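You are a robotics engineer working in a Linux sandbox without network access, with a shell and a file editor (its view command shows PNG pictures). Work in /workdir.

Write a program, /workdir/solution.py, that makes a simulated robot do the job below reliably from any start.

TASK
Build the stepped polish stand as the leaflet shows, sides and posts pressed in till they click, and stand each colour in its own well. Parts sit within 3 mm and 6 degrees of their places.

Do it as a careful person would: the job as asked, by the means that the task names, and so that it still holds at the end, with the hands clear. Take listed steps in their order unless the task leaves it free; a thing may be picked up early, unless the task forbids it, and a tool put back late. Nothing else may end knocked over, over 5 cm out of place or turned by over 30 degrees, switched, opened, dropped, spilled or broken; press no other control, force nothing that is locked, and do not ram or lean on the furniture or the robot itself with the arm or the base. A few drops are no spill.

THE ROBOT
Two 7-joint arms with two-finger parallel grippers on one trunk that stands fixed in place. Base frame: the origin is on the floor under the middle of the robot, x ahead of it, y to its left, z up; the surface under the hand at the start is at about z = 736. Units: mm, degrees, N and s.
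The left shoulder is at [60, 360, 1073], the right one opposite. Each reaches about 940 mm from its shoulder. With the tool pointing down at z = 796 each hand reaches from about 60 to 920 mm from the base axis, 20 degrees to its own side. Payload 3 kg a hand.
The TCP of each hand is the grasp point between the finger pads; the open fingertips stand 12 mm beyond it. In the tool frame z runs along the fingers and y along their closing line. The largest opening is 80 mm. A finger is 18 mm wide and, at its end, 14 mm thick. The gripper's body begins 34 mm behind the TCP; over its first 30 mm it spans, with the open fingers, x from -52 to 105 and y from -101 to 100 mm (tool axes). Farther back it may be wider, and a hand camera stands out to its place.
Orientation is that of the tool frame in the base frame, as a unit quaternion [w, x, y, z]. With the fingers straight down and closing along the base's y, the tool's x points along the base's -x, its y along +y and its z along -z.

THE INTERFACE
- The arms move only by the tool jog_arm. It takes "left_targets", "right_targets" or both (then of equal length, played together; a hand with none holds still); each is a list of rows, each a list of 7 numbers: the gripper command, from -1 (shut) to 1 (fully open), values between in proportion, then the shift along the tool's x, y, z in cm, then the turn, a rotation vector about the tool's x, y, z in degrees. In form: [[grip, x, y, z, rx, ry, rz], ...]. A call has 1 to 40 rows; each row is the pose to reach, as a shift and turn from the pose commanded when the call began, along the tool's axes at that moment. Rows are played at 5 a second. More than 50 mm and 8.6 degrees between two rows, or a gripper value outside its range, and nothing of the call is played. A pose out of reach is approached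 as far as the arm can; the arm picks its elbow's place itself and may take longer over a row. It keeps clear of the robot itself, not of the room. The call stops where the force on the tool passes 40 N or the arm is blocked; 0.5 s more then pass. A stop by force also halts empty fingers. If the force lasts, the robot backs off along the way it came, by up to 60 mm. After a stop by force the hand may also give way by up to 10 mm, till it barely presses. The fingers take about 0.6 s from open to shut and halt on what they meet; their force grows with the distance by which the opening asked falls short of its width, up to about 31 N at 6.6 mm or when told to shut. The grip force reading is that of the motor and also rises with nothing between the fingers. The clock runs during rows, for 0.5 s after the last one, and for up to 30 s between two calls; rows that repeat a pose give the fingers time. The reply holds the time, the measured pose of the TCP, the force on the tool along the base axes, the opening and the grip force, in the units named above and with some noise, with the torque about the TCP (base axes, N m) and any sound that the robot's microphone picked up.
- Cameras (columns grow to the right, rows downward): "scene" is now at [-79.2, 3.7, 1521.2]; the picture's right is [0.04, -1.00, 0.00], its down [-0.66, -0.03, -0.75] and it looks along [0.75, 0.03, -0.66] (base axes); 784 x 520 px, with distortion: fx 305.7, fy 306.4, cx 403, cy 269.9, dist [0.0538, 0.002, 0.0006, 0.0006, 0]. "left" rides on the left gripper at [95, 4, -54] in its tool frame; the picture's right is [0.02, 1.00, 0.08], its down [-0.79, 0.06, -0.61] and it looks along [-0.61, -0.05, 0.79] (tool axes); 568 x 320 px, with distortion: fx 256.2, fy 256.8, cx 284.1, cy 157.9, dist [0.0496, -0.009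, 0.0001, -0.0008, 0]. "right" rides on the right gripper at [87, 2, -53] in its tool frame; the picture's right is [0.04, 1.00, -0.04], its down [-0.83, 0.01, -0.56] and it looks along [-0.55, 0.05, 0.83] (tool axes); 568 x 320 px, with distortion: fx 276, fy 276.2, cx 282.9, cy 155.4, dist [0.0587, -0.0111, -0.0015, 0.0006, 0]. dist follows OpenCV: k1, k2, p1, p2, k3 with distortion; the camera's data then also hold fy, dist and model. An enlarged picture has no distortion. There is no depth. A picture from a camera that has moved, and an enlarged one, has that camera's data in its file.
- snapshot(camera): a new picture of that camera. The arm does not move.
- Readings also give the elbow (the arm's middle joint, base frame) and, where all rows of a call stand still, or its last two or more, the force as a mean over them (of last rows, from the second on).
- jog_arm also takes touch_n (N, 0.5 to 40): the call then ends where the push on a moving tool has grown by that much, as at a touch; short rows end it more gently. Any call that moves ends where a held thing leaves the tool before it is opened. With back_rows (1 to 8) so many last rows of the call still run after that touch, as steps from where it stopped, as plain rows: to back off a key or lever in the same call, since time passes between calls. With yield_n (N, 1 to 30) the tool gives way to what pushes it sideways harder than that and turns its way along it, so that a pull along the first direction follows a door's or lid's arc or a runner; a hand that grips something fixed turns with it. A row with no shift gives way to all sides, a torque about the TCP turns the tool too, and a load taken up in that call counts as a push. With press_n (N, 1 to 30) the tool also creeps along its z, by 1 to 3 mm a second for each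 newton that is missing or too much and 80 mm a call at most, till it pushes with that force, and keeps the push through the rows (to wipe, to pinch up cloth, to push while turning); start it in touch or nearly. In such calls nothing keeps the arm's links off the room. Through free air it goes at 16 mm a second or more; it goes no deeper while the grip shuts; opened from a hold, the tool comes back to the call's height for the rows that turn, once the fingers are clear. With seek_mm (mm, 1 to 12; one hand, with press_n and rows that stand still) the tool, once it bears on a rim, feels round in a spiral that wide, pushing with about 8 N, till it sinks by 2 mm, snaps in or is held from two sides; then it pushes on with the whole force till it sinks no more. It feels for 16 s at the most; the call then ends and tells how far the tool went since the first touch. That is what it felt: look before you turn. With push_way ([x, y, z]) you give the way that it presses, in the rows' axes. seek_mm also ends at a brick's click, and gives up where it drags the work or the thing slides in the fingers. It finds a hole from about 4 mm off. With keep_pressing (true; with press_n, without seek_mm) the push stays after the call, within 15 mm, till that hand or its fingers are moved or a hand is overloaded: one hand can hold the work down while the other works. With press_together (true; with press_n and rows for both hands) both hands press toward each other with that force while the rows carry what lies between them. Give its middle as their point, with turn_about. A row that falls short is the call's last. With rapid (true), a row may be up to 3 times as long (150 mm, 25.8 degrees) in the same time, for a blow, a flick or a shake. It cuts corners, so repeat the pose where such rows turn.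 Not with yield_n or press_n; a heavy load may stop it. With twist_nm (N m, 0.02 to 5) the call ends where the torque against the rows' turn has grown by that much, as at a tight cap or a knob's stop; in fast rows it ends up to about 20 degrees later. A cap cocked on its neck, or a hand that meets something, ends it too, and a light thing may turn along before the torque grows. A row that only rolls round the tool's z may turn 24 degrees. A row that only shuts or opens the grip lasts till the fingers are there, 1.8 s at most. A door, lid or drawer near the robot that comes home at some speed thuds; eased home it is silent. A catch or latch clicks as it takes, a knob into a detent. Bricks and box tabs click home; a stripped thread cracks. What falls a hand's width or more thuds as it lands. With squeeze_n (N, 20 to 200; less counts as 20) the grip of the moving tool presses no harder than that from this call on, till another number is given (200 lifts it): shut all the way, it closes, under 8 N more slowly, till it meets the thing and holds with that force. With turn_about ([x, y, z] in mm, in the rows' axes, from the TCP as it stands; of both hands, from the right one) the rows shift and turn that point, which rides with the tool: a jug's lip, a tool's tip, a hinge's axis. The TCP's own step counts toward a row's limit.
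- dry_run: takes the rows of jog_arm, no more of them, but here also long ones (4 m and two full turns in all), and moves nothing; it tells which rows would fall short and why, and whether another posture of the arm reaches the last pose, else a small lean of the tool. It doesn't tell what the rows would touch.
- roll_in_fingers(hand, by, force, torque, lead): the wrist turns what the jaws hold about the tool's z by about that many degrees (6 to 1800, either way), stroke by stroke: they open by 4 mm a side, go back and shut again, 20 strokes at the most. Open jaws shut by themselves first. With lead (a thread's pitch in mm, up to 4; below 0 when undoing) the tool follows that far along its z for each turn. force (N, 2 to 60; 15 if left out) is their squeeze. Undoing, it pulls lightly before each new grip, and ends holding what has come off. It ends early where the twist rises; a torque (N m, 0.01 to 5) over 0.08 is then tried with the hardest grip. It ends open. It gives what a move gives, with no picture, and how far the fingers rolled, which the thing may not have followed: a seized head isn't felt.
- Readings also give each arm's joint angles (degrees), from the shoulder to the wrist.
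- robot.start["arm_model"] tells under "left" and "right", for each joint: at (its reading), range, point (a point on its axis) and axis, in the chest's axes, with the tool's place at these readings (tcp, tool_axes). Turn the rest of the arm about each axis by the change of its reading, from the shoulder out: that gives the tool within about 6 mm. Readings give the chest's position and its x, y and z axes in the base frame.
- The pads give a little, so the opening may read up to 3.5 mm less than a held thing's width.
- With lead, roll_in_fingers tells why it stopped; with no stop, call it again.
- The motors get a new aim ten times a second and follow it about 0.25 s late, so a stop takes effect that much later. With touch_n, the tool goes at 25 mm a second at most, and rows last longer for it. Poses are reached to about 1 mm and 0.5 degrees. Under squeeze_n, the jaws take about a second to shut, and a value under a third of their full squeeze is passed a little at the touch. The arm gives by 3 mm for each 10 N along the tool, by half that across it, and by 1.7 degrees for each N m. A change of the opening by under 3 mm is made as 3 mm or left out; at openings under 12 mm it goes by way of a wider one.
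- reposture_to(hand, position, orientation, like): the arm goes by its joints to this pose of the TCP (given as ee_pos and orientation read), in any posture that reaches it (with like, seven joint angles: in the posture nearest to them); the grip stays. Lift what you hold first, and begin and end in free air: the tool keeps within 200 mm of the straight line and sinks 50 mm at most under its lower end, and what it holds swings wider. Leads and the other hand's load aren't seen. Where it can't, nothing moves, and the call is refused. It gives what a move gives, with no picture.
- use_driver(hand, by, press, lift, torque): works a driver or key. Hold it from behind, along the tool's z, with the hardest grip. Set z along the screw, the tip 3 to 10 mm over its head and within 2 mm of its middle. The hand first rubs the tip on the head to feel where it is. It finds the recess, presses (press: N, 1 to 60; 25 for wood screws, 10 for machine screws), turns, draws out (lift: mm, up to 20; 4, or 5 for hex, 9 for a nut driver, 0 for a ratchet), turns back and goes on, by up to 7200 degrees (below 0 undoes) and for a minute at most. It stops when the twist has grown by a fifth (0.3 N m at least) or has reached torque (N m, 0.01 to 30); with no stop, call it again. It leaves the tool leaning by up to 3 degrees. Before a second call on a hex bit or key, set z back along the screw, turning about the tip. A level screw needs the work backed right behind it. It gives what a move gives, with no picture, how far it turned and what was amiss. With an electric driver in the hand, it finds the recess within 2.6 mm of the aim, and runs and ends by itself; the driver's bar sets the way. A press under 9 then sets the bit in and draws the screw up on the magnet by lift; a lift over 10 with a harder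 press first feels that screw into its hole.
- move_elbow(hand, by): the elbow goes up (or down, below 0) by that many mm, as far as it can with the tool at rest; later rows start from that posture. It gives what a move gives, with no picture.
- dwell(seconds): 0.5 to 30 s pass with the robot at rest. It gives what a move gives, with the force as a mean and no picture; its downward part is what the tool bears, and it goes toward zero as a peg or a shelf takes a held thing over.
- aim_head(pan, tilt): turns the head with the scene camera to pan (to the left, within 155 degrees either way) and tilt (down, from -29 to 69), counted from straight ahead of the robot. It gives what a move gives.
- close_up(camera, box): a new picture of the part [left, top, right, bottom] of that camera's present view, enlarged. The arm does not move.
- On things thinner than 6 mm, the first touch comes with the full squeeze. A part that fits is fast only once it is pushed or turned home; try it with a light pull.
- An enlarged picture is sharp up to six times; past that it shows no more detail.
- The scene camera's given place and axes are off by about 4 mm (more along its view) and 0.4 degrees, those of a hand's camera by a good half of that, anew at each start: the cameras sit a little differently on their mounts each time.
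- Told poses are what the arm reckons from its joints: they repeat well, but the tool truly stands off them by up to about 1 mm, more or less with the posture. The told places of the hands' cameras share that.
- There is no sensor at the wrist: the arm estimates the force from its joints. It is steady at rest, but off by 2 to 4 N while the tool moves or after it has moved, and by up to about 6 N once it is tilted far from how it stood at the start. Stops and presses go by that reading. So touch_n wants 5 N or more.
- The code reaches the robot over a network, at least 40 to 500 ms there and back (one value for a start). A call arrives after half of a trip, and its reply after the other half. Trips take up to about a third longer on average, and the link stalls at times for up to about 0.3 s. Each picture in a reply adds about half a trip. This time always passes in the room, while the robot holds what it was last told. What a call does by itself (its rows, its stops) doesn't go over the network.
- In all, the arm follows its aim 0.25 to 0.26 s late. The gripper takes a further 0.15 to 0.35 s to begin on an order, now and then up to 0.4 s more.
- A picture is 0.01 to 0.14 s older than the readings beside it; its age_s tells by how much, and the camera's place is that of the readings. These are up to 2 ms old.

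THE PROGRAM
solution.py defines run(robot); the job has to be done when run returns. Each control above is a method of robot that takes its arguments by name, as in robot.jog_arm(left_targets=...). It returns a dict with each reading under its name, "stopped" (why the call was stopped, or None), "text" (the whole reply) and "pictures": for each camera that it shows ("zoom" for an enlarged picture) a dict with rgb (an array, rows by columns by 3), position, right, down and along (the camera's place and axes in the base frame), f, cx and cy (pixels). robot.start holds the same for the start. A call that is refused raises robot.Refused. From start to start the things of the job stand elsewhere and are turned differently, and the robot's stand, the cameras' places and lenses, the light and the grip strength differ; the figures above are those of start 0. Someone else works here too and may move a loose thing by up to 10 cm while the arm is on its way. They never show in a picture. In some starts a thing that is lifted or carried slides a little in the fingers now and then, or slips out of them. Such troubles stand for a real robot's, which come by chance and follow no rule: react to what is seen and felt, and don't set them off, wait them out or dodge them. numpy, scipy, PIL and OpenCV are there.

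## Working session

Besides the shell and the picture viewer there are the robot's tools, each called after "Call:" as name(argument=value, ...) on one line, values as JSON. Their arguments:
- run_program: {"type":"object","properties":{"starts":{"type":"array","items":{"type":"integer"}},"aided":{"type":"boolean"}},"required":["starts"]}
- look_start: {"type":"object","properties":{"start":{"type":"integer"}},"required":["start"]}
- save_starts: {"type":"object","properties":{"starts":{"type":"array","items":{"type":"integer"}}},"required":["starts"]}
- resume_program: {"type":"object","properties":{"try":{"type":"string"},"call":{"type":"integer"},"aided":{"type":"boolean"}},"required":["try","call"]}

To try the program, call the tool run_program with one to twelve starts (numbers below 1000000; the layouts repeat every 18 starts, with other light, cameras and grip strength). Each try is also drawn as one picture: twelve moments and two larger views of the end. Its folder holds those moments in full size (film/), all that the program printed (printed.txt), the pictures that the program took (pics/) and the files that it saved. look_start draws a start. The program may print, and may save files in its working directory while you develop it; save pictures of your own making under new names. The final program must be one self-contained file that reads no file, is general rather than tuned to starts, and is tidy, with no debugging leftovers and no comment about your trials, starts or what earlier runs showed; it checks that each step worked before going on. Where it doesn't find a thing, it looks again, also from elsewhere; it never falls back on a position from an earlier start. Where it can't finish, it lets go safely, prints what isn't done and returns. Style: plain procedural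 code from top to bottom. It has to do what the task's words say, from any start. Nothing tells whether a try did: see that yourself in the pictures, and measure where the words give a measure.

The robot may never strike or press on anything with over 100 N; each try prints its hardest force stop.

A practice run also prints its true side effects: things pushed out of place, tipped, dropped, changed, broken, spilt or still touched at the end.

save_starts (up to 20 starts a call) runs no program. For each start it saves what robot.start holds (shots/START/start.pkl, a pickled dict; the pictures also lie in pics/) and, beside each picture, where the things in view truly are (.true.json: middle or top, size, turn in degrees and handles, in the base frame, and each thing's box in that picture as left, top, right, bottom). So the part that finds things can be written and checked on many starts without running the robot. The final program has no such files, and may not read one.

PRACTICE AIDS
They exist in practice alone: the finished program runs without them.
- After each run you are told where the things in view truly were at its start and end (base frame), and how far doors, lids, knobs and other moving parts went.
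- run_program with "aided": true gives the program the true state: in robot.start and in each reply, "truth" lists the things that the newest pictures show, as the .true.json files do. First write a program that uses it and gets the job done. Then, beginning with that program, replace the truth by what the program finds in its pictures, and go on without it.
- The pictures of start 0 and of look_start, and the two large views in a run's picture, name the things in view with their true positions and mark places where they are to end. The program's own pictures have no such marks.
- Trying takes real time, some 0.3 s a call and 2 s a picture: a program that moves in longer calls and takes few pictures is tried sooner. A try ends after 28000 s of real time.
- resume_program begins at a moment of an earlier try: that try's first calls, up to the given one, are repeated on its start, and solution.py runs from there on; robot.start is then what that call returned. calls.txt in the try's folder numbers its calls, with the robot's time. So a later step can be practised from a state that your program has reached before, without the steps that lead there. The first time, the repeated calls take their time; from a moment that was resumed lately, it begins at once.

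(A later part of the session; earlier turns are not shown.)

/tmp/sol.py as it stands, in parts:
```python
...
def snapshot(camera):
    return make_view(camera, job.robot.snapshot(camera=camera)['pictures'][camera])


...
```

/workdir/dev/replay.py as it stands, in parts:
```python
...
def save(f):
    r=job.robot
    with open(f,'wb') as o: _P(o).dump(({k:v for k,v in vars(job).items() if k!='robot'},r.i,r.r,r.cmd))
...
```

Call:
resume_program(try="047_start648", call=280)

```text
start 648: the program ran to its end; ended at 507 s after 2 calls; force stops 1, the hardest at 383 N; side effects: polish shelf is still touched; picture: runs/049_start648/film.png
truly, at the start (base frame, mm): header sign middle [829.0, 290.0, 768.0], turned 92.0 degrees; bottle ledge middle [613.0, 293.0, 750.0], turned 83.0 degrees; black tester bottle middle [692.0, -127.0, 779.0], turned 102.0 degrees; beige tester bottle middle [729.0, -305.0, 779.0], turned -9.0 degrees; pink tester bottle middle [607.0, -124.0, 779.0], turned -77.0 degrees; red tester bottle middle [729.0, -115.0, 779.0], turned 50.0 degrees; bottle ledge middle [692.0, 281.0, 750.0], turned 90.0 degrees; teal tester bottle middle [671.0, -259.0, 779.0], turned -120.0 degrees; yellow tester bottle middle [676.0, -312.0, 779.0], turned -32.0 degrees; blue tester bottle middle [637.0, -290.0, 779.0], turned 62.0 degrees; purple tester bottle middle [733.0, -254.0, 779.0], turned 60.0 degrees; bottle ledge middle [768.0, 280.0, 750.0], turned 96.0 degrees; green tester bottle middle [723.0, -176.0, 779.0], turned 109.0 degrees; white tester bottle middle [634.0, -241.0, 779.0], turned -39.0 degrees; brown tester bottle middle [676.0, -172.0, 779.0], turned -115.0 degrees; orange tester bottle middle [638.0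, -195.0, 779.0], turned 77.0 degrees
truly, at the end (base frame, mm): header sign middle [820.0, 38.0, 931.0], turned 93.0 degrees; bottle ledge middle [695.0, 34.0, 781.0], turned 93.0 degrees; black tester bottle middle [692.0, -127.0, 779.0], turned 102.0 degrees; beige tester bottle middle [729.0, -305.0, 779.0], turned -9.0 degrees; pink tester bottle middle [607.0, -124.0, 779.0], turned -77.0 degrees; red tester bottle middle [729.0, -114.0, 779.0], turned 50.0 degrees; bottle ledge middle [693.0, 281.0, 750.0], turned 90.0 degrees; teal tester bottle middle [671.0, -259.0, 779.0], turned -120.0 degrees; yellow tester bottle middle [676.0, -311.0, 779.0], turned -32.0 degrees; blue tester bottle middle [638.0, -290.0, 779.0], turned 62.0 degrees; purple tester bottle middle [733.0, -254.0, 779.0], turned 60.0 degrees; bottle ledge middle [624.0, 24.0, 750.0], turned 92.0 degrees; green tester bottle middle [723.0, -176.0, 779.0], turned 109.0 degrees; white tester bottle middle [634.0, -241.0, 779.0], turned -39.0 degrees; brown tester bottle middle [676.0, -172.0, 779.0], turned -115.0 degrees; orange tester bottle middle [639.0, -195.0, 779.0], turned 77.0 degrees
time_s: 505.3
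left_ee_pos: [623.8, 24.2, 759.6]
left_orientation: [0.0, -0.02, 1.0, 0.001]
left_force: [-1.1, 0.7, 1.5]
left_mean force: [-0.96, 0.87, 1.55]
left_moment: [-0.07, -0.27, 0.07]
left_finger_gap: 28.4
left_finger_force: 0.0
left_joint angles: [51.2, 48.5, -21.8, 99.0, 26.9, 37.8, 16.8]
left_elbow: [264.0, 155.0, 1225.1]
right_ee_pos: [548.8, -394.9, 1064.2]
right_orientation: [0.001, 0.036, 0.999, -0.001]
right_force: [0.8, -1.3, 0.1]
right_mean force: [0.82, -1.27, 0.05]
right_moment: [0.26, 0.23, 0.07]
right_finger_gap: 29.8
right_finger_force: 0.1
right_joint angles: [0.7, -9.3, -4.6, 130.3, -0.9, 58.9, 0.7]
right_elbow: [90.1, -365.8, 1398.0]
left joints allow a turn about the tool's z of: [270.0, -120.0]
chest position: [-0.0, 0.0, 1073.1]
chest axes: [[1.0, 0.0, 0.0], [0.0, 1.0, 0.0], [0.0, 0.0, 1.0]]
head pan, tilt: [6.0, 44.1]
stops so far: 1, the hardest at 383 N
time_s: 506.5
left_ee_pos: [623.9, 24.2, 759.6]
left_orientation: [0.0, -0.02, 1.0, 0.001]
left_force: [-1.0, 0.9, 1.5]
left_mean force: [-1.02, 0.79, 1.4]
left_moment: [-0.07, -0.27, 0.07]
left_finger_gap: 28.4
left_finger_force: 0.0
left_joint angles: [51.2, 48.5, -21.8, 99.0, 26.9, 37.8, 16.8]
left_elbow: [264.0, 155.0, 1225.1]
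right_ee_pos: [548.8, -394.9, 1064.2]
right_orientation: [0.001, 0.036, 0.999, -0.001]
right_force: [0.8, -1.2, 0.1]
right_mean force: [0.82, -1.24, 0.05]
right_moment: [0.26, 0.23, 0.07]
right_finger_gap: 29.8
right_finger_force: 0.0
right_joint angles: [0.7, -9.3, -4.6, 130.3, -0.9, 58.9, 0.7]
right_elbow: [90.1, -365.8, 1398.0]
chest position: [-0.0, 0.0, 1073.1]
chest axes: [[1.0, 0.0, 0.0], [0.0, 1.0, 0.0], [0.0, 0.0, 1.0]]
head pan, tilt: [6.0, 44.1]
stops so far: 1, the hardest at 383 N
```

```bash
cd /workdir/dev; cat src/e_plan.py
```

```text
# ---------------------------------------------------------------- planning a transfer

DEPTH = {'side': 12, 'post': 12, 'sign': 17.5, 'ledge': 12, 'bottle': 10}  # from rim to seat
GIVE = {'side': 2.5, 'post': 4, 'sign': 4}  # half the angle by which a part can turn in its holder
LIFT = 26  # takes a part out of its holder
WITHDRAWN = shift(0, 0, -120)  # takes a hand clear of the other one


def grasp_choices(kind, tilt):
    """Where the fingers can close on a part, with the tool so much tilted about their line.

    Each is the TCP's place, the tool's yaw, the width held, the room that the open fingers
    need beside it, how poor a hold it is, and whether the part can be seated that way.
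    """
    s, (sin, cos) = job.scale, (np.sin(np.radians(tilt)), np.cos(np.radians(tilt)))
    tips = 12 * cos + 9 * abs(sin)  # how far the fingers reach below the TCP
    if kind == 'side':
        return ([((0, 0, z * s), yaw, 9 * s, 8, cost, abs(tilt) <= 35)
                 for z, cost in ((41, 0), (47, 0.5), (52, 1)) for yaw in (0, 180)]
                + [((47 * s, y * np.sign(tilt * yaw), 79 * s), yaw, 47 * s, 6, 0.5 + y / 3, False)
                   for y in (0, 9)[:1 + (abs(tilt) >= 35)] for yaw in (90, -90)])
    if kind == 'post':
        return [((0, 0, z * s), yaw, 16 * s, 12, 0, abs(tilt) <= 40)
                for z in (158, 135) for yaw in (0, 90)]
    if kind == 'sign':
        spots = [(0, 36), (-99, 50), (99, 50)] + [(y, 46) for y in range(-90, 91, 30)]
        return [((0, y * s, z * s), yaw, 5 * s, 20, abs(y) / 50 + (z > 36) / 2,
                 abs(tilt) <= 40 and abs(y) <= 90) for y, z in spots for yaw in (90, 270)]
    if kind == 'bottle':
        return [((0, 0, CAP_TOP * s - depth), 0, 17 * s, 6, cost + max(0, tilt) / 25, True)
                for depth, cost in ((13, 0), (6, 2.5))]
    across = [((0, y * s, tips + 1.5), 90, 44 * s, 8, abs(y) / 40, True)
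              for y in (0, -30, 30, -60, 60, -102, 102)]
    web = 42 * s - 2 * np.sqrt((15.5 * s) ** 2 - 81)  # with a finger in each of two wells
    in_wells = (8 * sin, 0, WELL_FLOOR * s + tips + 0.7), 0, web, 9, 1 + abs(tilt) / 15, True
    return across + [in_wells] if abs(tilt) <= 20 else across


def grasps_of(kind):
    """All the grasps that leave room between the part and the hand's body."""
    own, found = points_of(kind, np.eye(4)), []
    for hand, tilt in itertools.product(HANDS, range(-60, 61, 10 if kind == 'bottle' else 5)):
        for point, yaw, width, margin, cost, seats in grasp_choices(kind, tilt):
            T = shift(point) @ turn(Z, yaw) @ turn(Y, 180 + tilt)
            foot = inverse(T @ job.mount[hand])[:3, 3]
            seats = seats and (kind != 'post' or abs(foot[1] / foot[2]) < 0.48)
            if gap_to(hand_boxes(hand, width)[BODY], apply(inverse(T), own)) > 3:
                found.append(Record(hand=hand, T=T, width=width, opening=width + margin,
                                    cost=cost + (tilt / 45) ** 2, seats=seats, pinch=False))
    return found


def pinch_sites(kind, T):
    """Where the fingers may close on a part at any pose: a point, the closing line, the width."""
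    if kind == 'side':
        return ([((47, 0, 74), X, 47), ((-64, 0, 13), Z, 26), ((-17, 0, 28), Z, 56)]
                + [((x, 0, z), Y, 9) for x, z in ((-58, 14), (0, 14), (58, 14), (58, 74))])
    if kind == 'post':
        return [((0, 0, z), across, 16) for z in range(15, 160, 20) for across in (X, Y)]
    if kind == 'sign':
        return [((0, y, z), across, width) for y in range(-90, 91, 30)
                for z, across, width in ((27, Z, 54), (10, X, 5), (44, X, 5))]
    if kind == 'ledge':
        return [((x, y, 7), across, width) for y in (-102, -84, -42, 0, 42, 84, 102)
                for x, across, width in ((0, X, 44), (-10, Z, 14), (10, Z, 14))]
    level = unit(np.cross(Z, T[2, :3]) + 0.01 * X)
    return [((0, 0, 12), level, 28.5), ((0, 0, 25), level, 28.5), ((0, 0, 38), Z, CAP_TOP)]


def pinch_gives(kind, across):
    """Turns that the closing fingers may give a part, so that the hand can come at a slant."""
    rolls = (0, -16, 16) if kind in ('bottle', 'post') and not across[2] else [0]
    swivels = (0, -25, 25) if kind == 'bottle' and not across[2] else [0]
    return [(roll, swivel) for roll in rolls for swivel in swivels]


def pinches(kind, T, slanting=False):
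    """Grasps from above for a part at that pose; the fingertips stay over its underside."""
    own, up, found = points_of(kind, np.eye(4)), T[2, :3], []
    sites = [(np.array(point) * job.scale, across, width * job.scale, roll, swivel)
             for point, across, width in pinch_sites(kind, T) if abs(across @ up) < 0.7
             for roll, swivel in pinch_gives(kind, across)[:None if slanting else 1]]
    for (point, across, width, roll, swivel), facing in itertools.product(sites, (1, -1)):
        if width > 40 and width * abs(across @ up) < 19:  # the pads are long enough to stay level
            across = unit(across - (across @ up) * up)
        give = shift(point) @ turn(up, swivel) @ turn(Z, roll) @ shift(-point)
        across = give[:3, :3] @ across
        opening = min(80, width + 6 + 0.45 * abs(swivel) + 0.25 * abs(roll) * (kind == 'post'))
        down, upright_pose = unit((across @ up) * across - up), shift(point)
        upright_pose[:3, :3] = np.c_[facing * np.cross(across, down), facing * across, down]
        underside = (own[abs((own - point) @ upright_pose[:3, 0]) < 10] @ up).min()
        for tilt in range(-50, 51, 10):
            pose = upright_pose @ turn(Y, tilt)
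            tips = apply(pose, grid((-9, 9), (-opening / 2 - 14, opening / 2 + 14), [12]))
            lift = max(0, underside + 0.7 - (tips @ up).min()) / -(down @ up)
            pose = shift(2.5 * up - lift * down) @ pose  # the last of the way is gone by touch
            hold = ((tips - point) @ down).max() - lift  # how far the tips pass the closing line
            cost = ((tilt / 40) ** 2 + np.linalg.norm(point - own.mean(0)) / 70 + 2 * np.exp(-hold)
                    + abs(roll) / 10 + abs(swivel) / 10 + 2 * (width > 60))
            found += [Record(hand=hand, T=inverse(give) @ pose, give=give, width=width,
                             opening=opening, cost=cost, seats=False, pinch=True)
                      for hand in HANDS if hold > -1
                      and gap_to(hand_boxes(hand, opening), apply(inverse(pose), own)) > 1]
    return found


def view_barred(grasp, T, cloud):
    """Whether something stands between the hand's camera and the part it holds at that pose."""
    eye = (T @ grasp.T @ job.mount[grasp.hand])[:3, 3] + 20 * Z
    sight = T[:3, 3] + 40 * Z - eye
    shares = np.clip((cloud - eye) @ sight / (sight @ sight), 0, 0.75)
    return (((cloud - eye - shares[:, None] * sight) ** 2).sum(1) < 100).any()


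def spins_of(kind, grasp, taking, stands):
    """Turns that leave a part as it is or that the closing fingers give it, with their costs."""
    if grasp.pinch and (taking or not stands):
        return [(grasp.give if taking else np.eye(4), 0)]
    axis = Z if kind == 'post' else np.cross(grasp.T[:3, 1], Z)
    pivot = shift(grasp.T[:3, 3] * (grasp.width > 20))  # along its rails the foot slides freely
    gives = range(-2, 3) if taking and kind in GIVE else [0]
    return [(turn(Z, 360 * k / SYMMETRY[kind]) @ pivot @ turn(axis, give * GIVE.get(kind, 0))
             @ inverse(pivot), 1.2 * abs(give)) for k in range(SYMMETRY[kind]) for give in gives]


def failures_near(tool):
    """How often a hand has failed at or near that pose since a place was last filled."""
    return sum(np.exp(-abs((tool - tried) / (2, 2, 2, 40)).max()) for tried in job.tried)


def holds_at(kind, T, cloud, grasps, taking=False):
    """For each of the grasps, the two easiest ways to hold a part at that pose."""
    fall = 3.5 if job.held else 0.5  # how far the fingers may reach below the part
    table, ground = {}, points_of(kind, T)[:, 2].min() - job.floor - fall
    for grasp in grasps:
        ways, fingers = [], hand_boxes(grasp.hand, grasp.opening)[FINGERS]
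        for spin, cost in spins_of(kind, grasp, taking, T[2, 2] > 0.99):
            tool = T @ spin @ grasp.T
            cost += strain(grasp.hand, tool) if headroom(fingers, tool) > ground else np.inf
            room = cost < np.inf and clearance(grasp.hand, tool, grasp.opening, cloud)
            if room > 1 and failures_near(tool) <= 2:
                cost += grasp.cost / 2 + 5 / room + 2 * view_barred(grasp, T @ spin, cloud)
                cost += 6 * failures_near(tool)
                opening = grasp.opening + np.clip(room - 3, 0, 3)
                ways.append(Record(cost=cost, spin=spin, opening=opening))
        if ways:
            table[grasp] = sorted(ways, key=lambda way: way.cost)[:2]
    return table


def ways_to_take(part, cloud, anyhow=False):
    if job.held:
        return {job.held: [Record(cost=0)]}
    grasps = job.grasps[part.kind] + (pinches(part.kind, part.T, True) if anyhow else [])
    return holds_at(part.kind, part.T, cloud, grasps, True)


def ways_to_seat(slot, cloud, grasps):
    return holds_at(slot.kind, seat_of(slot), cloud, [grasp for grasp in grasps if grasp.seats])


def easiest(table, count=10):
    return sorted(table, key=lambda grasp: table[grasp][0].cost)[:count]


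def transfers(part, takes, target, puts, slot=None, heir=None, extra=0.0):
    """The transfers of a part whose grasp suits both ends; they may fill a slot or another hand."""
    return [Record(part=part, grasp=grasp, take=take, put=put, slot=slot, heir=heir, target=target,
                   cost=take.cost + put.cost + extra)
            for grasp in takes if grasp in puts for take in takes[grasp] for put in puts[grasp]]


def direct(part, slot, cloud):
    takes = ways_to_take(part, cloud)
    return transfers(part, takes, seat_of(slot), ways_to_seat(slot, cloud, takes), slot)


def resting_places(kind, cloud, rest=None):
    """Free, level places near the robot: on the base, or on the mat in front of the holders.

    The part stands upright there, unless another rest is given. For one that is in the hand
    already, places off the usual grid are tried as well.
    """
    rest, span = (np.eye(4), 360 // SYMMETRY[kind]) if rest is None else (rest, 360)
    usual = grid((0, -45, 45, -90, 90, -160, 160, -240, 240), (-150, -130, -62, -20),
                 range(0, span, 30))
    further = job.random.uniform((-300, -160, 0), (300, 40, span), (1500 * bool(job.held), 3))
    further[::2, 2] -= further[::2, 2] % 90
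    places = []
    for k, (y, x, yaw) in enumerate(np.vstack([usual, further])):
        T = shift(x * job.scale, y * job.scale, 0) @ turn(Z, yaw) @ rest
        xs, ys, _ = points_of(kind, T).T / job.scale
        holders = 62 if ys.min() > 0 else 20  # where they begin, on the left and on the right
        if max(-xs.min(), abs(ys).max()) < 88 and xs.max() < 60:
            T = job.base.T @ shift(BASE_TOP * job.scale * Z) @ T
        elif -164 < xs.min() and xs.max() < holders and abs(ys).max() < 392:
            T = job.mat @ T
        else:
            continue
        beside = cloud[cloud[:, 2] > points_of(kind, T)[:, 2].min() + 2]
        if gap_to(boxes_of(kind), apply(inverse(T), beside)) > 7:
            places.append(T)
        if k >= len(usual) and len(places) >= 2000 / (10 + SYMMETRY[kind]):
            break
    return places


def detours(part, slot, later):
    """Transfers of a part to a place from which it can be seated among the later obstacles."""
    cloud, found = obstacles(part), []
    takes, seats = ways_to_take(part, cloud), ways_to_seat(slot, later, job.grasps[part.kind])
    for count in (10, 100) if takes and seats else ():
        for T in resting_places(part.kind, later):
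            puts = holds_at(part.kind, T, cloud, easiest(takes, count))
            retakes = puts and holds_at(part.kind, T, later, easiest(seats, count))
            if retakes:
                onward = min(plan.cost for plan in transfers(part, retakes, None, seats))
                found += transfers(part, takes, T, puts, extra=onward)
        if len(found) > 20:
            break
    return found


def set_downs(part):
    """Transfers of a part to a place beside the base where it can stand, best far from the edge."""
    cloud = obstacles(part)
    takes = ways_to_take(part, cloud)
    return [plan for T in resting_places(part.kind, cloud) if not on_base(part.kind, T)
            for plan in transfers(part, takes, T, holds_at(part.kind, T, cloud, easiest(takes)),
                                  extra=(step_between(job.mat, T)[0] / 120) ** 4)]


def lay_downs(part, flat=True):
    """Transfers of a part to a roomier place, to lie flat there or as an upright hand holds it."""
    kind, cloud, own = part.kind, obstacles(part), points_of(part.kind, np.eye(4))
    thin = np.ptp(own, axis=0) < 1.2 * np.ptp(own, axis=0).min()
    up = unit((part.T[2, :3] + 1e-6) * thin) if flat else -job.held.T[:3, 2]
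    rest = turn(unit(up + Z + 1e-6 * X), 180) @ shift(-own.mean(0))
    rest = shift(-apply(rest, own)[:, 2].min() * Z) @ rest
    places = [(min(130, gap_to(boxes_of(kind), apply(inverse(T), cloud))), T)
              for T in [part.T] + resting_places(kind, cloud, rest)]
    least, takes = 0 if job.held else places[0][0] + 15, ways_to_take(part, cloud, True)
    places = sorted(places[1:], key=lambda place: -place[0])[:None if job.held else 30]
    return [plan for room, T in places if room > least
            for plan in transfers(part, takes, T, holds_at(kind, T, cloud, easiest(takes)),
                                  extra=-room / 20)]


def clearings(part):
    """Transfers that take away one of the neighbours that bar the way to a part."""
    neighbours = [other for other in loose() if other is not part and upright(other)]
    takes, groups = ways_to_take(part, obstacles(part, *neighbours), True), []
    for grasp in easiest(takes, 40):
        hand = grasp.hand, part.T @ takes[grasp][0].spin @ grasp.T, grasp.opening
        wanted = min(5, clearance(*hand, obstacles(*job.parts)))
        groups.append([other for other in neighbours
                       if clearance(*hand, points_of(other.kind, other.T)) < wanted])
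    boxes, fewest = boxes_of(part.kind), min(filter(None, groups), key=len, default=[])
    return [plan for other in fewest for plan in set_downs(other)
            if gap_to(boxes, points_of(other.kind, inverse(part.T) @ plan.target)) > 110]


def room_between(giver, taker, spin):
    """The least room between two hands at one part, while the one comes and the other goes."""
    T = inverse(spin @ taker.T) @ giver.T
    boxes, room = hand_boxes(taker.hand, taker.opening + 4), AMPLE
    for way in (0, 25, -25, 50, -50, 80, -80):
        if room > 5:
            moved = shift(0, 0, way) @ T if way > 0 else T @ shift(0, 0, way)
            room = min(room, gap_to(boxes, apply(moved, giver.points)))
    return room


def meetings(tools):
    """Poses in mid-air for a part that both tools hold, each from above and from its own side."""
    left, right = (apply(tools[hand], -207 * Z) for hand in HANDS)
    middle, leftward = (tools['left'] + tools['right'])[:3, 3] / 2, unit(left - right)
    ahead, frame = np.cross(leftward, left - middle), shift(middle)
    if np.linalg.norm(left - right) < 270 or np.linalg.norm(ahead) < 60:
        return []
    frame[:3, :3] = np.c_[unit(ahead), leftward, np.cross(unit(ahead), leftward)]
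    return [shift(on_mat(-140, 0, z)) @ turn(Z, job.pan + yaw) @ turn(Y, -lean) @ inverse(frame)
            for z in (170, 230) for yaw in (0, -30, 30) for lean in (0, 20)]


def grasp_pairs(kind, givers, takers):
    """Grasps of the two hands that can hold a part together, with their costs, the best first."""
    pairs, yaws = [], range(0, 360, max(90, 360 // SYMMETRY[kind]))
    for giver in easiest(givers, 30):
        boxes = hand_boxes(giver.hand, giver.opening + 4)
        giver.points = np.vstack([skin(*box, 15) for box in boxes])
        others = [taker for taker in easiest(takers, None) if taker.hand != giver.hand]
        for taker, yaw in itertools.product(others[:120], yaws):
            room = room_between(giver, taker, turn(Z, yaw))
            if room > 5:
                heir = Record(**dict(vars(taker), T=turn(Z, yaw) @ taker.T))
                pairs.append((takers[taker][0].cost + 12 / room, giver, heir))
    return sorted(pairs, key=lambda pair: pair[0] + givers[pair[1]][0].cost)


def hand_overs(part, slots):
    """Transfers of a part, however it lies, into a good hold of the other hand."""
    kind, cloud, found = part.kind, obstacles(part), []
    takes = ways_to_take(part, cloud, True)
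    grasps = job.grasps[kind] + pinches(kind, np.eye(4))
    takers = {g: [Record(cost=5 + g.cost)] for g in grasps if -0.3 < g.T[2, 0] < 0.7}
    for slot in slots:
        takers.update(ways_to_seat(slot, cloud, job.grasps[kind]))
    for cost, giver, heir in grasp_pairs(kind, takes, takers):
        for T in meetings({g.hand: g.T for g in (giver, heir)}):
            effort = sum(strain(g.hand, T @ g.T) for g in (giver, heir))
            rooms = (clearance(g.hand, T @ g.T, g.opening, cloud, (kind, inverse(g.T)))
                     for g in (giver, heir))
            if effort < 7 and all(room > 20 for room in rooms):
                put = Record(cost=cost + effort, spin=np.eye(4), opening=giver.opening + 4)
                found += transfers(part, takes, T, {giver: [put]}, heir=heir)
        if len(found) >= 300:
            break
    return found


def standoff(hand, T, opening, cloud, own):
    """The shift that takes the open hand from a grasp straight out into the clear; or None."""
    back, best = -T[:3, 2], (0.5, None)
    overlap = max(0, 2 - clearance(hand, T, opening, own)) if job.held else 0  # if it has turned
    for way in (back, unit(back + Z), Z, unit(back * (1, 1, 0.4))):
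        way = unit(way - (way @ T[:3, 1]) * T[:3, 1])
        for distance in (40, 55, 75):
            out = shift(distance * way) @ T
            if spare_reach(hand, out) > 3 and clearance(hand, out, opening, own) > 12:
                rooms = [min(clearance(hand, P, opening, own) + overlap,
                             clearance(hand, P, opening, cloud)) for P in between(T, out, 5, 5)]
                merit = min(rooms) * (1 + min(rooms[-1], 12) / 12)
                if merit > 1.15 * best[0]:
                    best = merit, shift(distance * way)
                break
    return best[1]


def hover_over(kind, target, tool):
    """Where the tool holds a part, over its place and a little aside, while both are looked at."""
    inward = tool[:3, 1] * np.sign(tool[:3, 1] @ (job.base.T - target)[:3, 3])
    aside = {'side': 22 * inward, 'post': 22 * inward, 'sign': -12 * target[:3, 0],
             'ledge': -5 * target[:3, 0], 'bottle': 0}[kind]
    return shift((DEPTH[kind] + SAG + 2) * Z + aside) @ tool


def workable(plan):
    """Complete a transfer with its ways in and out; False if the hand can't go all the way."""
    part, grasp, hand = plan.part, plan.grasp, plan.grasp.hand
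    cloud, last = obstacles(part), plan.target @ plan.put.spin @ grasp.T
    hover = hover_over(part.kind, plan.target, last)
    first = lifted = job.aim[hand]
    if gap_to(boxes_of(part.kind), apply(inverse(plan.target), obstacles(part, *stand()))) < 0:
        return False
    if not job.held:
        first = part.T @ plan.take.spin @ grasp.T
        lifted = shift(LIFT * Z) @ first
    if any(spare_reach(hand, T) < 2 or clearance(hand, T, grasp.width, cloud) < 0.5
           for T in between(first, lifted, 9, 5) + between(last, hover, 8, 5)):
        return False
    plan.way_out = standoff(hand, last, plan.put.opening, cloud, points_of(part.kind, plan.target))
    come = [[]]
    if not job.held:
        plan.way_in = standoff(hand, first, plan.take.opening, cloud, points_of(part.kind, part.T))
        come = plan.way_in is not None and route(hand, job.aim[hand], plan.way_in @ first,
                                                 plan.take.opening, obstacles())
    if plan.way_out is None or not come:
        return False
    carry = route(hand, lifted, hover, grasp.width, cloud, (part.kind, inverse(grasp.T)))
    if not carry:
        return False
    park(OTHER[hand])
    if plan.heir:
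        other, met = OTHER[hand], plan.target @ plan.heir.T
        if not in_reach(other, swing(other, job.aim[other], met @ WITHDRAWN) + [met]):
            return False
    legs = come + [[first, lifted]] + carry + [[last, plan.way_out @ last]]
    return in_reach(hand, sum(legs, []))


def choose(plans):
    plans = sorted(plans, key=lambda plan: plan.cost)
    return next((plan for plan in plans[:20] + plans[20:260:6] if workable(plan)), None)


def on_base(kind, T):
    footprint = points_of(kind, inverse(job.base.T) @ T)[:, :2]
    return (abs(footprint) < boxes_of('base')[0, 1, :2]).all(1).any()


def rescues(part, slots):
    """Lists of transfers that bring a part within the fingers' usual reach again."""
    yield hand_overs(part, slots)
    if not upright(part):
        yield lay_downs(part)
    yield lay_downs(part, flat=False) if job.held else clearings(part)


def options(slots):
    """Lists of transfers that help to fill one of the places, the most direct first."""
    wanted = {slot: parts_for(slot) for slot in slots}
    urgent = [part for part in loose() if on_base(part.kind, part.T)
              or part.kind == slots[0].kind == 'bottle' and part.colour is None]
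    for part in [job.held.part] if job.held else urgent:
        own = [slot for slot in slots if part in wanted[slot]]
        for search, slot in itertools.product((direct, detours), own):
            yield search(part, slot, obstacles(part))
        yield set_downs(part)
        yield from rescues(part, own)
    if job.held:
        return
    sides, posts, (sign,) = job.steps[:3]
    for part in parts_for(sign) if len(stand()) == 1 else ():
        frame = [points_of(slot.kind, seat_of(slot)) for slot in sides + posts]
        later = np.vstack([obstacles(part)] + frame)  # once they stand, they may bar the way to it
        if not any(plan.cost < 6 for plan in direct(part, sign, later)):
            yield detours(part, sign, later)
    for search, slot in itertools.product((direct, detours), slots):
        yield [plan for part in wanted[slot] for plan in search(part, slot, obstacles(part))]
    for part in loose():
        own = [slot for slot in slots if part in wanted[slot]]
        if own:
            yield from rescues(part, own)


def next_transfer():
    """What to move next for the leaflet's present step; the ledges go in from the bottom up."""
    slots = empty(next(filter(empty, job.steps)))
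    for plans in options(slots[:1] if slots[0].kind == 'ledge' else slots):
        plan = choose(plans)
        if plan:
            return plan
    job.tried = []
    job.doubted = [part for part in loose([slots[0].kind]) if part.colour is None]
    raise Setback('no way was found to fetch the ' + slots[0].name)
```

```bash
cd /workdir/dev; tail -70 /tmp/rp648.log | cut -c1-220; ls ../runs/049_start648/pics | tail -3; tail -3 ../runs/049_start648/calls.txt
```

```text
[131] right off [0.9 0.2]
[132] zoom
in hand 0.93 59.75 0.14 7.16
   slip [28.69 22.18] [ 0.65  0.4   0.74 -0.03  0.11 -0.02] foot [-1.26  0.49 -0.15]
stand 0.93 [ 0.26 -0.39  0.04 -0.06] [-0.56  0.17  0.36  0.  ] [0.13 0.06 0.06] 93.06
[149] right off [0.7 0.1]
stand 0.89 [ 0.06  0.03 -0.37  0.09] [-0.48  0.2   0.25  0.06] [0.11 0.07 0.07] 93.01
after 0.88 [-0.01  0.01  0.07  0.01 -0.02  0.04] right left post
PLAN right post right cost 1.07 at [  0.     0.   147.22] tilt 25.0 w 14.91 None
[152] right off [0.7 0.4]
pick look 0.89 [-0.32  0.66  0.11  0.    0.    0.01]
   aright post [178.59  13.56  94.55  14.06]
steer [-0. -0. -0.]
gap 14.91 14.91 slack [ 0. -0.  0.  0. -0. -0.] [0.0, 0.0, 0.0]
[161] right off [0.5 0.6]
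[162] zoom
in hand 0.97 40.7 0.15 8.93
   slip [30.67 20.87] [ 0.05  0.21 -0.6   0.    0.42 -0.  ] foot [-0.89  0.2   0.57]
stand 0.93 [-0.65  0.04  0.1  -0.03] [-1.1   0.23  0.36  0.04] [0.11 0.08 0.06] 93.0
[179] right off [0.7 0.8]
stand 0.89 [ 0.24  0.12  0.08 -0.04] [-0.87  0.33  0.46  0.02] [0.11 0.08 0.05] 92.99
after 0.84 [ 0.08  0.04  0.12 -0.01 -0.06 -0.01] right right post
PLAN sign left cost 3.39 at [ 0.   27.95 42.86] tilt -25.0 w 4.66 None
[183] left off [0.8 0.1]
pick look 0.85 [-0.47 -2.24  0.06  0.    0.    0.02]
steer [0. 0. 0.]
gap 4.66 4.66 slack [ 0. -0.  0.  0. -0. -0.] [0.0, 0.0, 0.0]
[191] left off [0.4 0.3]
[192] zoom
in hand 0.89 9.68 0.2 88.31
   slip [46.17 39.81] [ 0.16  0.07 -0.18 -0.01  0.18  0.03] foot [0.08 0.35 0.01]
stand 0.88 [ 0.03 -0.16 -0.02 -0.03] [-0.86  0.27  0.51  0.01] [-0.15 -0.06 -0.17] 92.98
[203] left off [2.3 0.2]
stand 0.88 [0.28 0.25 0.01 0.02] [-0.61  0.42  0.53  0.02] [-0.14 -0.07 -0.19] 92.98
after 0.91 [-0.   -0.43 -0.04  0.07  0.03  0.05] left sign
[205] zoom
[206] zoom
[207] zoom
stand from head 0.91 [ 0.33 -0.2  -0.   -0.   -0.   -0.03]
after 0.95 [ 0.67 -0.38  0.16 -0.1  -0.71  0.08] scene sign
PLAN bottom ledge left cost 0.86 at [ 0.   0.  13.5] tilt -0.0 w 41.0 None
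[210] left off [1.  0.3]
pick look 0.93 [ 0.21 -0.53  0.22  0.    0.    0.07]
steer [ 0. -0.  0.]
gap 41.0 41.0 slack [-0. -0.  0.  0.  0.  0.] [0.0, 0.0, 0.0]
[219] left off [1.6 0.3]
[220] zoom
in hand 0.98 52.14 0.65 101.16
   slip [80.97 73.53] [-0.07  0.2   0.43 -0.01 -0.29 -0.03] foot [-0.2   0.14 -0.43]
stand 0.94 [-0.51 -0.06  0.02 -0.05] [-0.63  0.08  0.45 -0.03] [-0.15 -0.06 -0.16] 93.0
[233] left off [2.7 0.2]
stand 0.89 [ 0.18  0.25 -0.05 -0.05] [-0.44  0.3   0.41 -0.07] [-0.15 -0.05 -0.15] 93.01
after 0.94 [ 0.19  0.18 -0.08 -0.14  0.01  0.22] left bottom ledge
PLAN middle ledge left cost 1.85 at [ 0.    0.   16.43] tilt -0.0 w 16.54 None
[236] left off [0.6 0.3]
pick look 0.88 [ 0.35 -0.39  0.3   0.    0.    0.06]
steer [0. 0. 0.]
gap 16.54 16.54 slack [ 0. -0.  0. -0.  0.  0.] [0.0, 0.0, 0.0]
!! asked left but call 246 is zoom
SETBACK lost (replay)
[246] zoom
[247] zoom
[248] zoom
stand from head 0.94 [ 0.37  0.05 -0.   -0.    0.   -0.01]
[251] left off [285.8  87.7]
[260] left off [298.6 178.5]
!! asked right but call 261 is zoom
SETBACK replay
[261] zoom
!! asked zoom but call 267 is left
318_left.json
318_left.png
280 505.3 s jog_arm
281 505.4 s snapshot
282 506.5 s dwell
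```

```bash
cd /workdir/dev; sed -n 208,248p ../runs/047_start648/calls.txt | paste -sd' ' | fold -w 200; grep -n "WELL_FLOOR\|def hand_boxes" -A0 src/*.py; sed -n '/^def hand_boxes/,/^def /p' src/a_shapes.py src/b_vision.py
```

```text
208 396.6 s dry_run 209 403.1 s jog_arm 210 403.1 s snapshot 211 404.2 s jog_arm 212 406.4 s jog_arm 213 407.1 s jog_arm 214 407.9 s jog_arm 215 408.7 s jog_arm 216 410.4 s jog_arm 217 412.2 s jog_arm
 218 416.9 s jog_arm 219 416.9 s snapshot 220 417.1 s close_up 221 422.0 s jog_arm 222 423.4 s jog_arm 223 424.1 s jog_arm 224 424.9 s jog_arm 225 425.7 s jog_arm 226 427.5 s jog_arm 227 428.7 s jog_a
rm 228 429.7 s jog_arm 229 430.7 s jog_arm 230 431.5 s jog_arm 231 432.5 s jog_arm 232 434.5 s jog_arm 233 434.6 s snapshot 234 436.3 s dry_run 235 441.1 s jog_arm 236 441.2 s snapshot 237 442.1 s jog
_arm 238 444.3 s jog_arm 239 445.1 s jog_arm 240 445.9 s jog_arm 241 446.9 s jog_arm 242 447.6 s jog_arm 243 449.6 s jog_arm 244 452.3 s jog_arm 245 454.8 s jog_arm 246 454.9 s close_up 247 455.1 s cl
ose_up 248 455.2 s close_up
src/a_shapes.py:96:LEDGE_TOP, WELL_FLOOR = 14, 4
--
src/a_shapes.py:279:def hand_boxes(hand, opening):
--
src/d_survey.py:21:    rows = [[slot('bottle %d of the %s' % (k + 1, ledge.name), 'bottle', 0, y, WELL_FLOOR, on=ledge)
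--
src/e_plan.py:37:    in_wells = (8 * sin, 0, WELL_FLOOR * s + tips + 0.7), 0, web, 9, 1 + abs(tilt) / 15, True
def hand_boxes(hand, opening):
    """Boxes round the fingers, the gripper, its camera and the last link, in the tool's frame."""
    y, camera = opening / 2, job.mount[hand][:3, 3]
    finger = np.array([((-9, y, -9), (9, y + 14, 12)), ((-10, y + 1, -16), (10, y + 18, -9)),
                       ((-10, y + 1, -23), (10, y + 21.5, -16)),
                       ((-11, y + 1, -36), (11, y + 27, -23))])
    mirrored = np.sort(finger * (1, -1, 1), axis=1)
    body = [((-21, -102, -56), (21, 102, -34)), ((-31, -103, -101), (31, 103, -56)),
            ((-53, -26, -92), (-20, 26, -43)), (camera - (24, 18, 27), camera + (21, 18, 17)),
            ((30, -10, -104), (90, 10, -60)),
            ((-45, -28, -165), (45, 28, -100)), ((-28, -45, -165), (28, 45, -100)),
            ((0, 0, -165), (72, 72, -122))]
    return np.concatenate([finger, mirrored, body])


# ---------------------------------------------------------------- pictures

DIRECTIONS = 12  # bins for the direction of an edge in a picture


def camera_pose(picture):
```

Call:
resume_program(try="047_start648", call=241)

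```text
start 648: the program ran to its end; ended at 448 s after 2 calls; force stops 1, the hardest at 383 N; side effects: polish shelf is still touched; picture: runs/050_start648/film.png
truly, at the start (base frame, mm): header sign middle [829.0, 290.0, 768.0], turned 92.0 degrees; bottle ledge middle [613.0, 293.0, 750.0], turned 83.0 degrees; black tester bottle middle [692.0, -127.0, 779.0], turned 102.0 degrees; beige tester bottle middle [729.0, -305.0, 779.0], turned -9.0 degrees; pink tester bottle middle [607.0, -124.0, 779.0], turned -77.0 degrees; red tester bottle middle [729.0, -115.0, 779.0], turned 50.0 degrees; bottle ledge middle [692.0, 281.0, 750.0], turned 90.0 degrees; teal tester bottle middle [671.0, -259.0, 779.0], turned -120.0 degrees; yellow tester bottle middle [676.0, -312.0, 779.0], turned -32.0 degrees; blue tester bottle middle [637.0, -290.0, 779.0], turned 62.0 degrees; purple tester bottle middle [733.0, -254.0, 779.0], turned 60.0 degrees; bottle ledge middle [768.0, 280.0, 750.0], turned 96.0 degrees; green tester bottle middle [723.0, -176.0, 779.0], turned 109.0 degrees; white tester bottle middle [634.0, -241.0, 779.0], turned -39.0 degrees; brown tester bottle middle [676.0, -172.0, 779.0], turned -115.0 degrees; orange tester bottle middle [638.0, -195.0, 779.0], turned 77.0 degrees
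truly, at the end (base frame, mm): header sign middle [820.0, 38.0, 931.0], turned 93.0 degrees; bottle ledge middle [695.0, 34.0, 781.0], turned 93.0 degrees; black tester bottle middle [692.0, -127.0, 779.0], turned 102.0 degrees; beige tester bottle middle [729.0, -305.0, 779.0], turned -9.0 degrees; pink tester bottle middle [607.0, -124.0, 779.0], turned -77.0 degrees; red tester bottle middle [729.0, -114.0, 779.0], turned 50.0 degrees; bottle ledge middle [693.0, 281.0, 750.0], turned 90.0 degrees; teal tester bottle middle [671.0, -259.0, 779.0], turned -120.0 degrees; yellow tester bottle middle [676.0, -311.0, 779.0], turned -32.0 degrees; blue tester bottle middle [638.0, -290.0, 779.0], turned 62.0 degrees; purple tester bottle middle [733.0, -254.0, 779.0], turned 60.0 degrees; bottle ledge middle [768.0, 280.0, 750.0], turned 96.0 degrees; green tester bottle middle [723.0, -176.0, 779.0], turned 109.0 degrees; white tester bottle middle [634.0, -241.0, 779.0], turned -39.0 degrees; brown tester bottle middle [676.0, -172.0, 779.0], turned -115.0 degrees; orange tester bottle middle [639.0, -195.0, 779.0], turned 77.0 degrees
time_s: 446.9
left_ee_pos: [692.7, 281.0, 761.7]
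left_orientation: [-0.001, 0.002, 1.0, 0.001]
left_force: [0.8, -1.4, 1.2]
left_mean force: [-3.58, -3.11, 11.42]
left_moment: [0.12, 0.04, 0.02]
left_finger_gap: 27.6
left_finger_force: 1.3
left_joint angles: [30.2, 46.4, -23.8, 103.7, 29.4, 36.2, -11.3]
left_elbow: [320.0, 248.0, 1236.1]
right_ee_pos: [548.9, -394.8, 1064.4]
right_orientation: [0.001, 0.036, 0.999, -0.001]
right_force: [0.9, -2.8, 0.0]
right_mean force: [0.14, -1.5, 0.31]
right_moment: [0.32, 0.16, 0.19]
right_finger_gap: 29.8
right_finger_force: 0.1
right_joint angles: [0.7, -9.3, -4.6, 130.3, -0.9, 58.9, 0.7]
right_elbow: [90.1, -365.8, 1398.0]
left joints allow a turn about the tool's z of: [250.0, -150.0]
chest position: [-0.1, 0.1, 1073.1]
chest axes: [[1.0, 0.0, 0.0001], [0.0, 1.0, -0.0001], [-0.0001, 0.0001, 1.0]]
head pan, tilt: [6.0, 44.1]
stops so far: 1, the hardest at 383 N
stopped in row 1 (left hand): the force on the tool passed its limit at 383 N (the readings are from after the stop); the commanded pose is now the measured one
time_s: 448.1
left_ee_pos: [691.9, 279.6, 759.3]
left_orientation: [-0.001, 0.002, 1.0, 0.001]
left_force: [-1.7, -0.3, 2.1]
left_mean force: [-1.7, -0.22, 2.26]
left_moment: [0.13, -0.34, 0.0]
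left_finger_gap: 28.4
left_finger_force: 0.1
left_joint angles: [30.2, 46.6, -23.6, 103.7, 29.5, 36.0, -11.3]
left_elbow: [320.0, 246.9, 1235.1]
right_ee_pos: [548.9, -394.9, 1064.2]
right_orientation: [0.001, 0.036, 0.999, -0.001]
right_force: [0.8, -2.0, 0.5]
right_mean force: [0.8, -1.92, 0.48]
right_moment: [0.24, 0.13, 0.18]
right_finger_gap: 29.8
right_finger_force: 0.1
right_joint angles: [0.7, -9.3, -4.6, 130.3, -0.9, 58.9, 0.7]
right_elbow: [90.1, -365.8, 1398.0]
chest position: [-0.0, 0.0, 1073.1]
chest axes: [[1.0, 0.0, 0.0], [0.0, 1.0, 0.0], [0.0, 0.0, 1.0]]
head pan, tilt: [6.0, 44.1]
stops so far: 1, the hardest at 383 N
```

```bash
cd /workdir/dev; cat > ../solution.py <<'E'
def run(robot):
    for r in (robot.start, robot.dwell(seconds=0.5)):
        print([l for l in r['text'].split('\n') if l.startswith(('left_ee', 'left_or', 'left_f', 'left_m', 'stop'))])
    robot.snapshot(camera='left')
E
python3 - <<'E'
import glob
from PIL import Image
f=sorted(glob.glob('/workdir/runs/050_start648/pics/*left.png'))[-1]; print(f)
Image.open(f).resize((1420,800),Image.LANCZOS).save('/tmp/m.png')
E
```

```text
/workdir/runs/050_start648/pics/277_left.png
```

View /tmp/m.png

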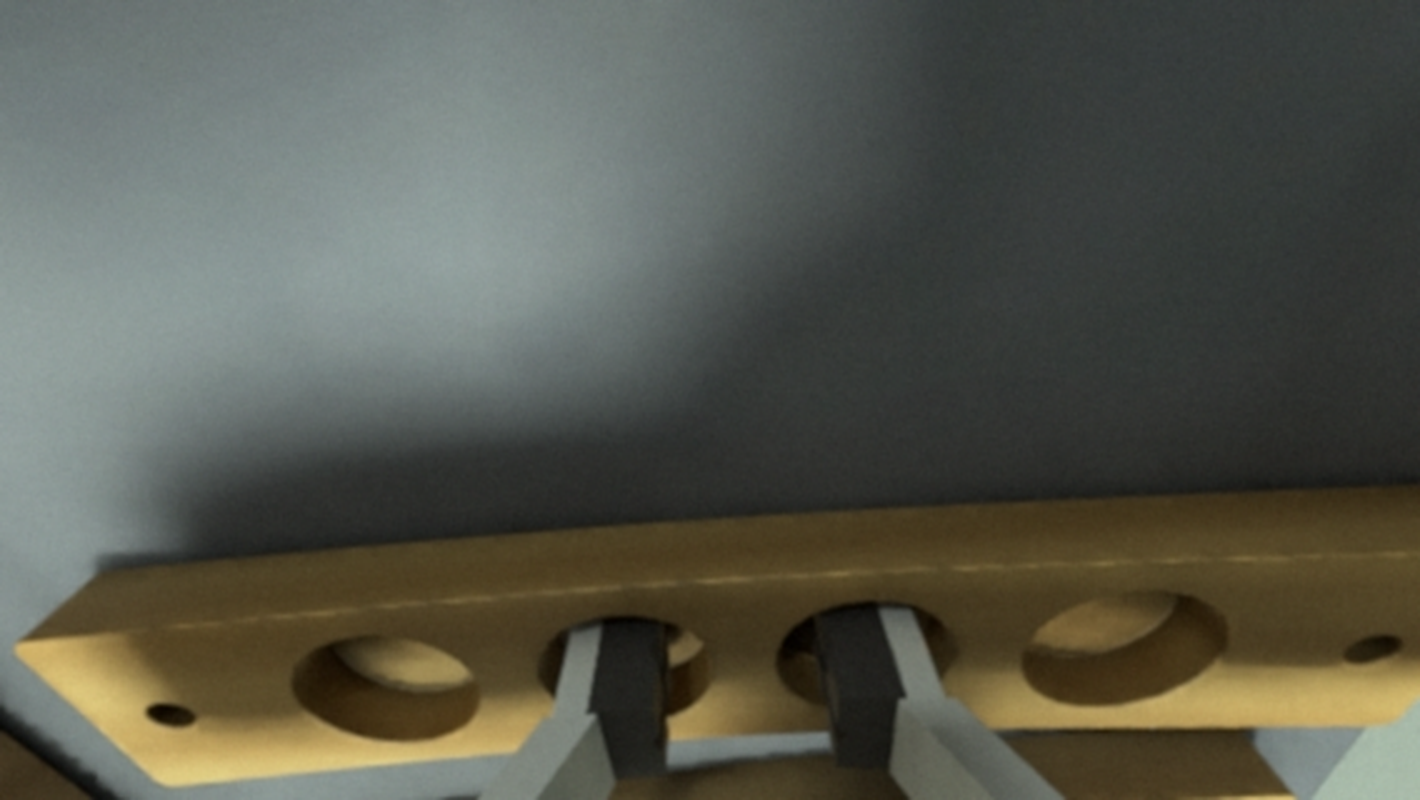

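Call:
resume_program(try="047_start648", call=240)

```text
start 648: the program ran to its end; ended at 447 s after 2 calls; force stops 0; side effects: polish shelf is still touched; picture: runs/051_start648/film.png
truly, at the start (base frame, mm): header sign middle [829.0, 290.0, 768.0], turned 92.0 degrees; bottle ledge middle [613.0, 293.0, 750.0], turned 83.0 degrees; black tester bottle middle [692.0, -127.0, 779.0], turned 102.0 degrees; beige tester bottle middle [729.0, -305.0, 779.0], turned -9.0 degrees; pink tester bottle middle [607.0, -124.0, 779.0], turned -77.0 degrees; red tester bottle middle [729.0, -115.0, 779.0], turned 50.0 degrees; bottle ledge middle [692.0, 281.0, 750.0], turned 90.0 degrees; teal tester bottle middle [671.0, -259.0, 779.0], turned -120.0 degrees; yellow tester bottle middle [676.0, -312.0, 779.0], turned -32.0 degrees; blue tester bottle middle [637.0, -290.0, 779.0], turned 62.0 degrees; purple tester bottle middle [733.0, -254.0, 779.0], turned 60.0 degrees; bottle ledge middle [768.0, 280.0, 750.0], turned 96.0 degrees; green tester bottle middle [723.0, -176.0, 779.0], turned 109.0 degrees; white tester bottle middle [634.0, -241.0, 779.0], turned -39.0 degrees; brown tester bottle middle [676.0, -172.0, 779.0], turned -115.0 degrees; orange tester bottle middle [638.0, -195.0, 779.0], turned 77.0 degrees
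truly, at the end (base frame, mm): header sign middle [820.0, 38.0, 931.0], turned 93.0 degrees; bottle ledge middle [695.0, 34.0, 781.0], turned 93.0 degrees; black tester bottle middle [692.0, -127.0, 779.0], turned 102.0 degrees; beige tester bottle middle [729.0, -305.0, 779.0], turned -9.0 degrees; pink tester bottle middle [607.0, -124.0, 779.0], turned -77.0 degrees; red tester bottle middle [729.0, -114.0, 779.0], turned 50.0 degrees; bottle ledge middle [692.0, 281.0, 750.0], turned 90.0 degrees; teal tester bottle middle [671.0, -259.0, 779.0], turned -120.0 degrees; yellow tester bottle middle [676.0, -311.0, 779.0], turned -32.0 degrees; blue tester bottle middle [638.0, -290.0, 779.0], turned 62.0 degrees; purple tester bottle middle [733.0, -254.0, 779.0], turned 60.0 degrees; bottle ledge middle [768.0, 280.0, 750.0], turned 96.0 degrees; green tester bottle middle [723.0, -176.0, 779.0], turned 109.0 degrees; white tester bottle middle [634.0, -241.0, 779.0], turned -39.0 degrees; brown tester bottle middle [676.0, -172.0, 779.0], turned -115.0 degrees; orange tester bottle middle [638.0, -195.0, 779.0], turned 77.0 degrees
['left_ee_pos: [692.7, 280.9, 759.5]', 'left_orientation: [0.0, 0.0, 1.0, 0.0]', 'left_force: [0.1, -1.6, 5.0]', 'left_moment: [0.04, -0.16, 0.13]', 'left_finger_gap: 28.4', 'left_finger_force: 0.1']
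['left_ee_pos: [692.7, 280.9, 759.5]', 'left_orientation: [0.0, 0.0, 1.0, 0.0]', 'left_force: [-0.1, -1.7, 5.5]', 'left_mean force: [-0.12, -1.84, 5.47]', 'left_moment: [0.02, -0.17, 0.14]', 'left_finger_gap: 28.6', 'left_finger_force: 0.0']
```

Call:
resume_program(try="047_start648", call=303)

```text
start 648: the program ran to its end; ended at 551 s after 2 calls; force stops 0; side effects: polish shelf is still touched; picture: runs/052_start648/film.png
truly, at the start (base frame, mm): header sign middle [829.0, 290.0, 768.0], turned 92.0 degrees; bottle ledge middle [613.0, 293.0, 750.0], turned 83.0 degrees; black tester bottle middle [692.0, -127.0, 779.0], turned 102.0 degrees; beige tester bottle middle [729.0, -305.0, 779.0], turned -9.0 degrees; pink tester bottle middle [607.0, -124.0, 779.0], turned -77.0 degrees; red tester bottle middle [729.0, -115.0, 779.0], turned 50.0 degrees; bottle ledge middle [692.0, 281.0, 750.0], turned 90.0 degrees; teal tester bottle middle [671.0, -259.0, 779.0], turned -120.0 degrees; yellow tester bottle middle [676.0, -312.0, 779.0], turned -32.0 degrees; blue tester bottle middle [637.0, -290.0, 779.0], turned 62.0 degrees; purple tester bottle middle [733.0, -254.0, 779.0], turned 60.0 degrees; bottle ledge middle [768.0, 280.0, 750.0], turned 96.0 degrees; green tester bottle middle [723.0, -176.0, 779.0], turned 109.0 degrees; white tester bottle middle [634.0, -241.0, 779.0], turned -39.0 degrees; brown tester bottle middle [676.0, -172.0, 779.0], turned -115.0 degrees; orange tester bottle middle [638.0, -195.0, 779.0], turned 77.0 degrees
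truly, at the end (base frame, mm): header sign middle [820.0, 38.0, 931.0], turned 93.0 degrees; bottle ledge middle [695.0, 34.0, 781.0], turned 93.0 degrees; black tester bottle middle [692.0, -127.0, 779.0], turned 102.0 degrees; beige tester bottle middle [729.0, -305.0, 779.0], turned -9.0 degrees; pink tester bottle middle [607.0, -124.0, 779.0], turned -77.0 degrees; red tester bottle middle [729.0, -114.0, 779.0], turned 50.0 degrees; bottle ledge middle [693.0, 281.0, 750.0], turned 90.0 degrees; teal tester bottle middle [671.0, -259.0, 779.0], turned -120.0 degrees; yellow tester bottle middle [676.0, -311.0, 779.0], turned -32.0 degrees; blue tester bottle middle [638.0, -290.0, 779.0], turned 62.0 degrees; purple tester bottle middle [733.0, -254.0, 779.0], turned 60.0 degrees; bottle ledge middle [624.0, 25.0, 750.0], turned 92.0 degrees; green tester bottle middle [723.0, -176.0, 779.0], turned 109.0 degrees; white tester bottle middle [634.0, -241.0, 779.0], turned -39.0 degrees; brown tester bottle middle [676.0, -172.0, 779.0], turned -115.0 degrees; orange tester bottle middle [639.0, -195.0, 779.0], turned 77.0 degrees
['left_ee_pos: [692.9, 283.2, 759.7]', 'left_orientation: [-0.003, 1.0, 0.004, 0.0]', 'left_force: [-1.6, -1.4, 2.1]', 'left_moment: [0.04, -0.31, 0.07]', 'left_finger_gap: 28.4', 'left_finger_force: 0.1', 'stops so far: 1, the hardest at 383 N', "stopped in row 8 (left hand): the force on the tool changed by as much as was asked; the commanded pose now lies on the row's line, as far along as the tool got"]
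['left_ee_pos: [692.9, 283.2, 759.7]', 'left_orientation: [-0.003, 1.0, 0.004, 0.0]', 'left_force: [-1.8, -1.2, 1.9]', 'left_mean force: [-1.72, -1.32, 1.96]', 'left_moment: [0.05, -0.33, 0.06]', 'left_finger_gap: 28.4', 'left_finger_force: 0.0', 'stops so far: 1, the hardest at 383 N']
```

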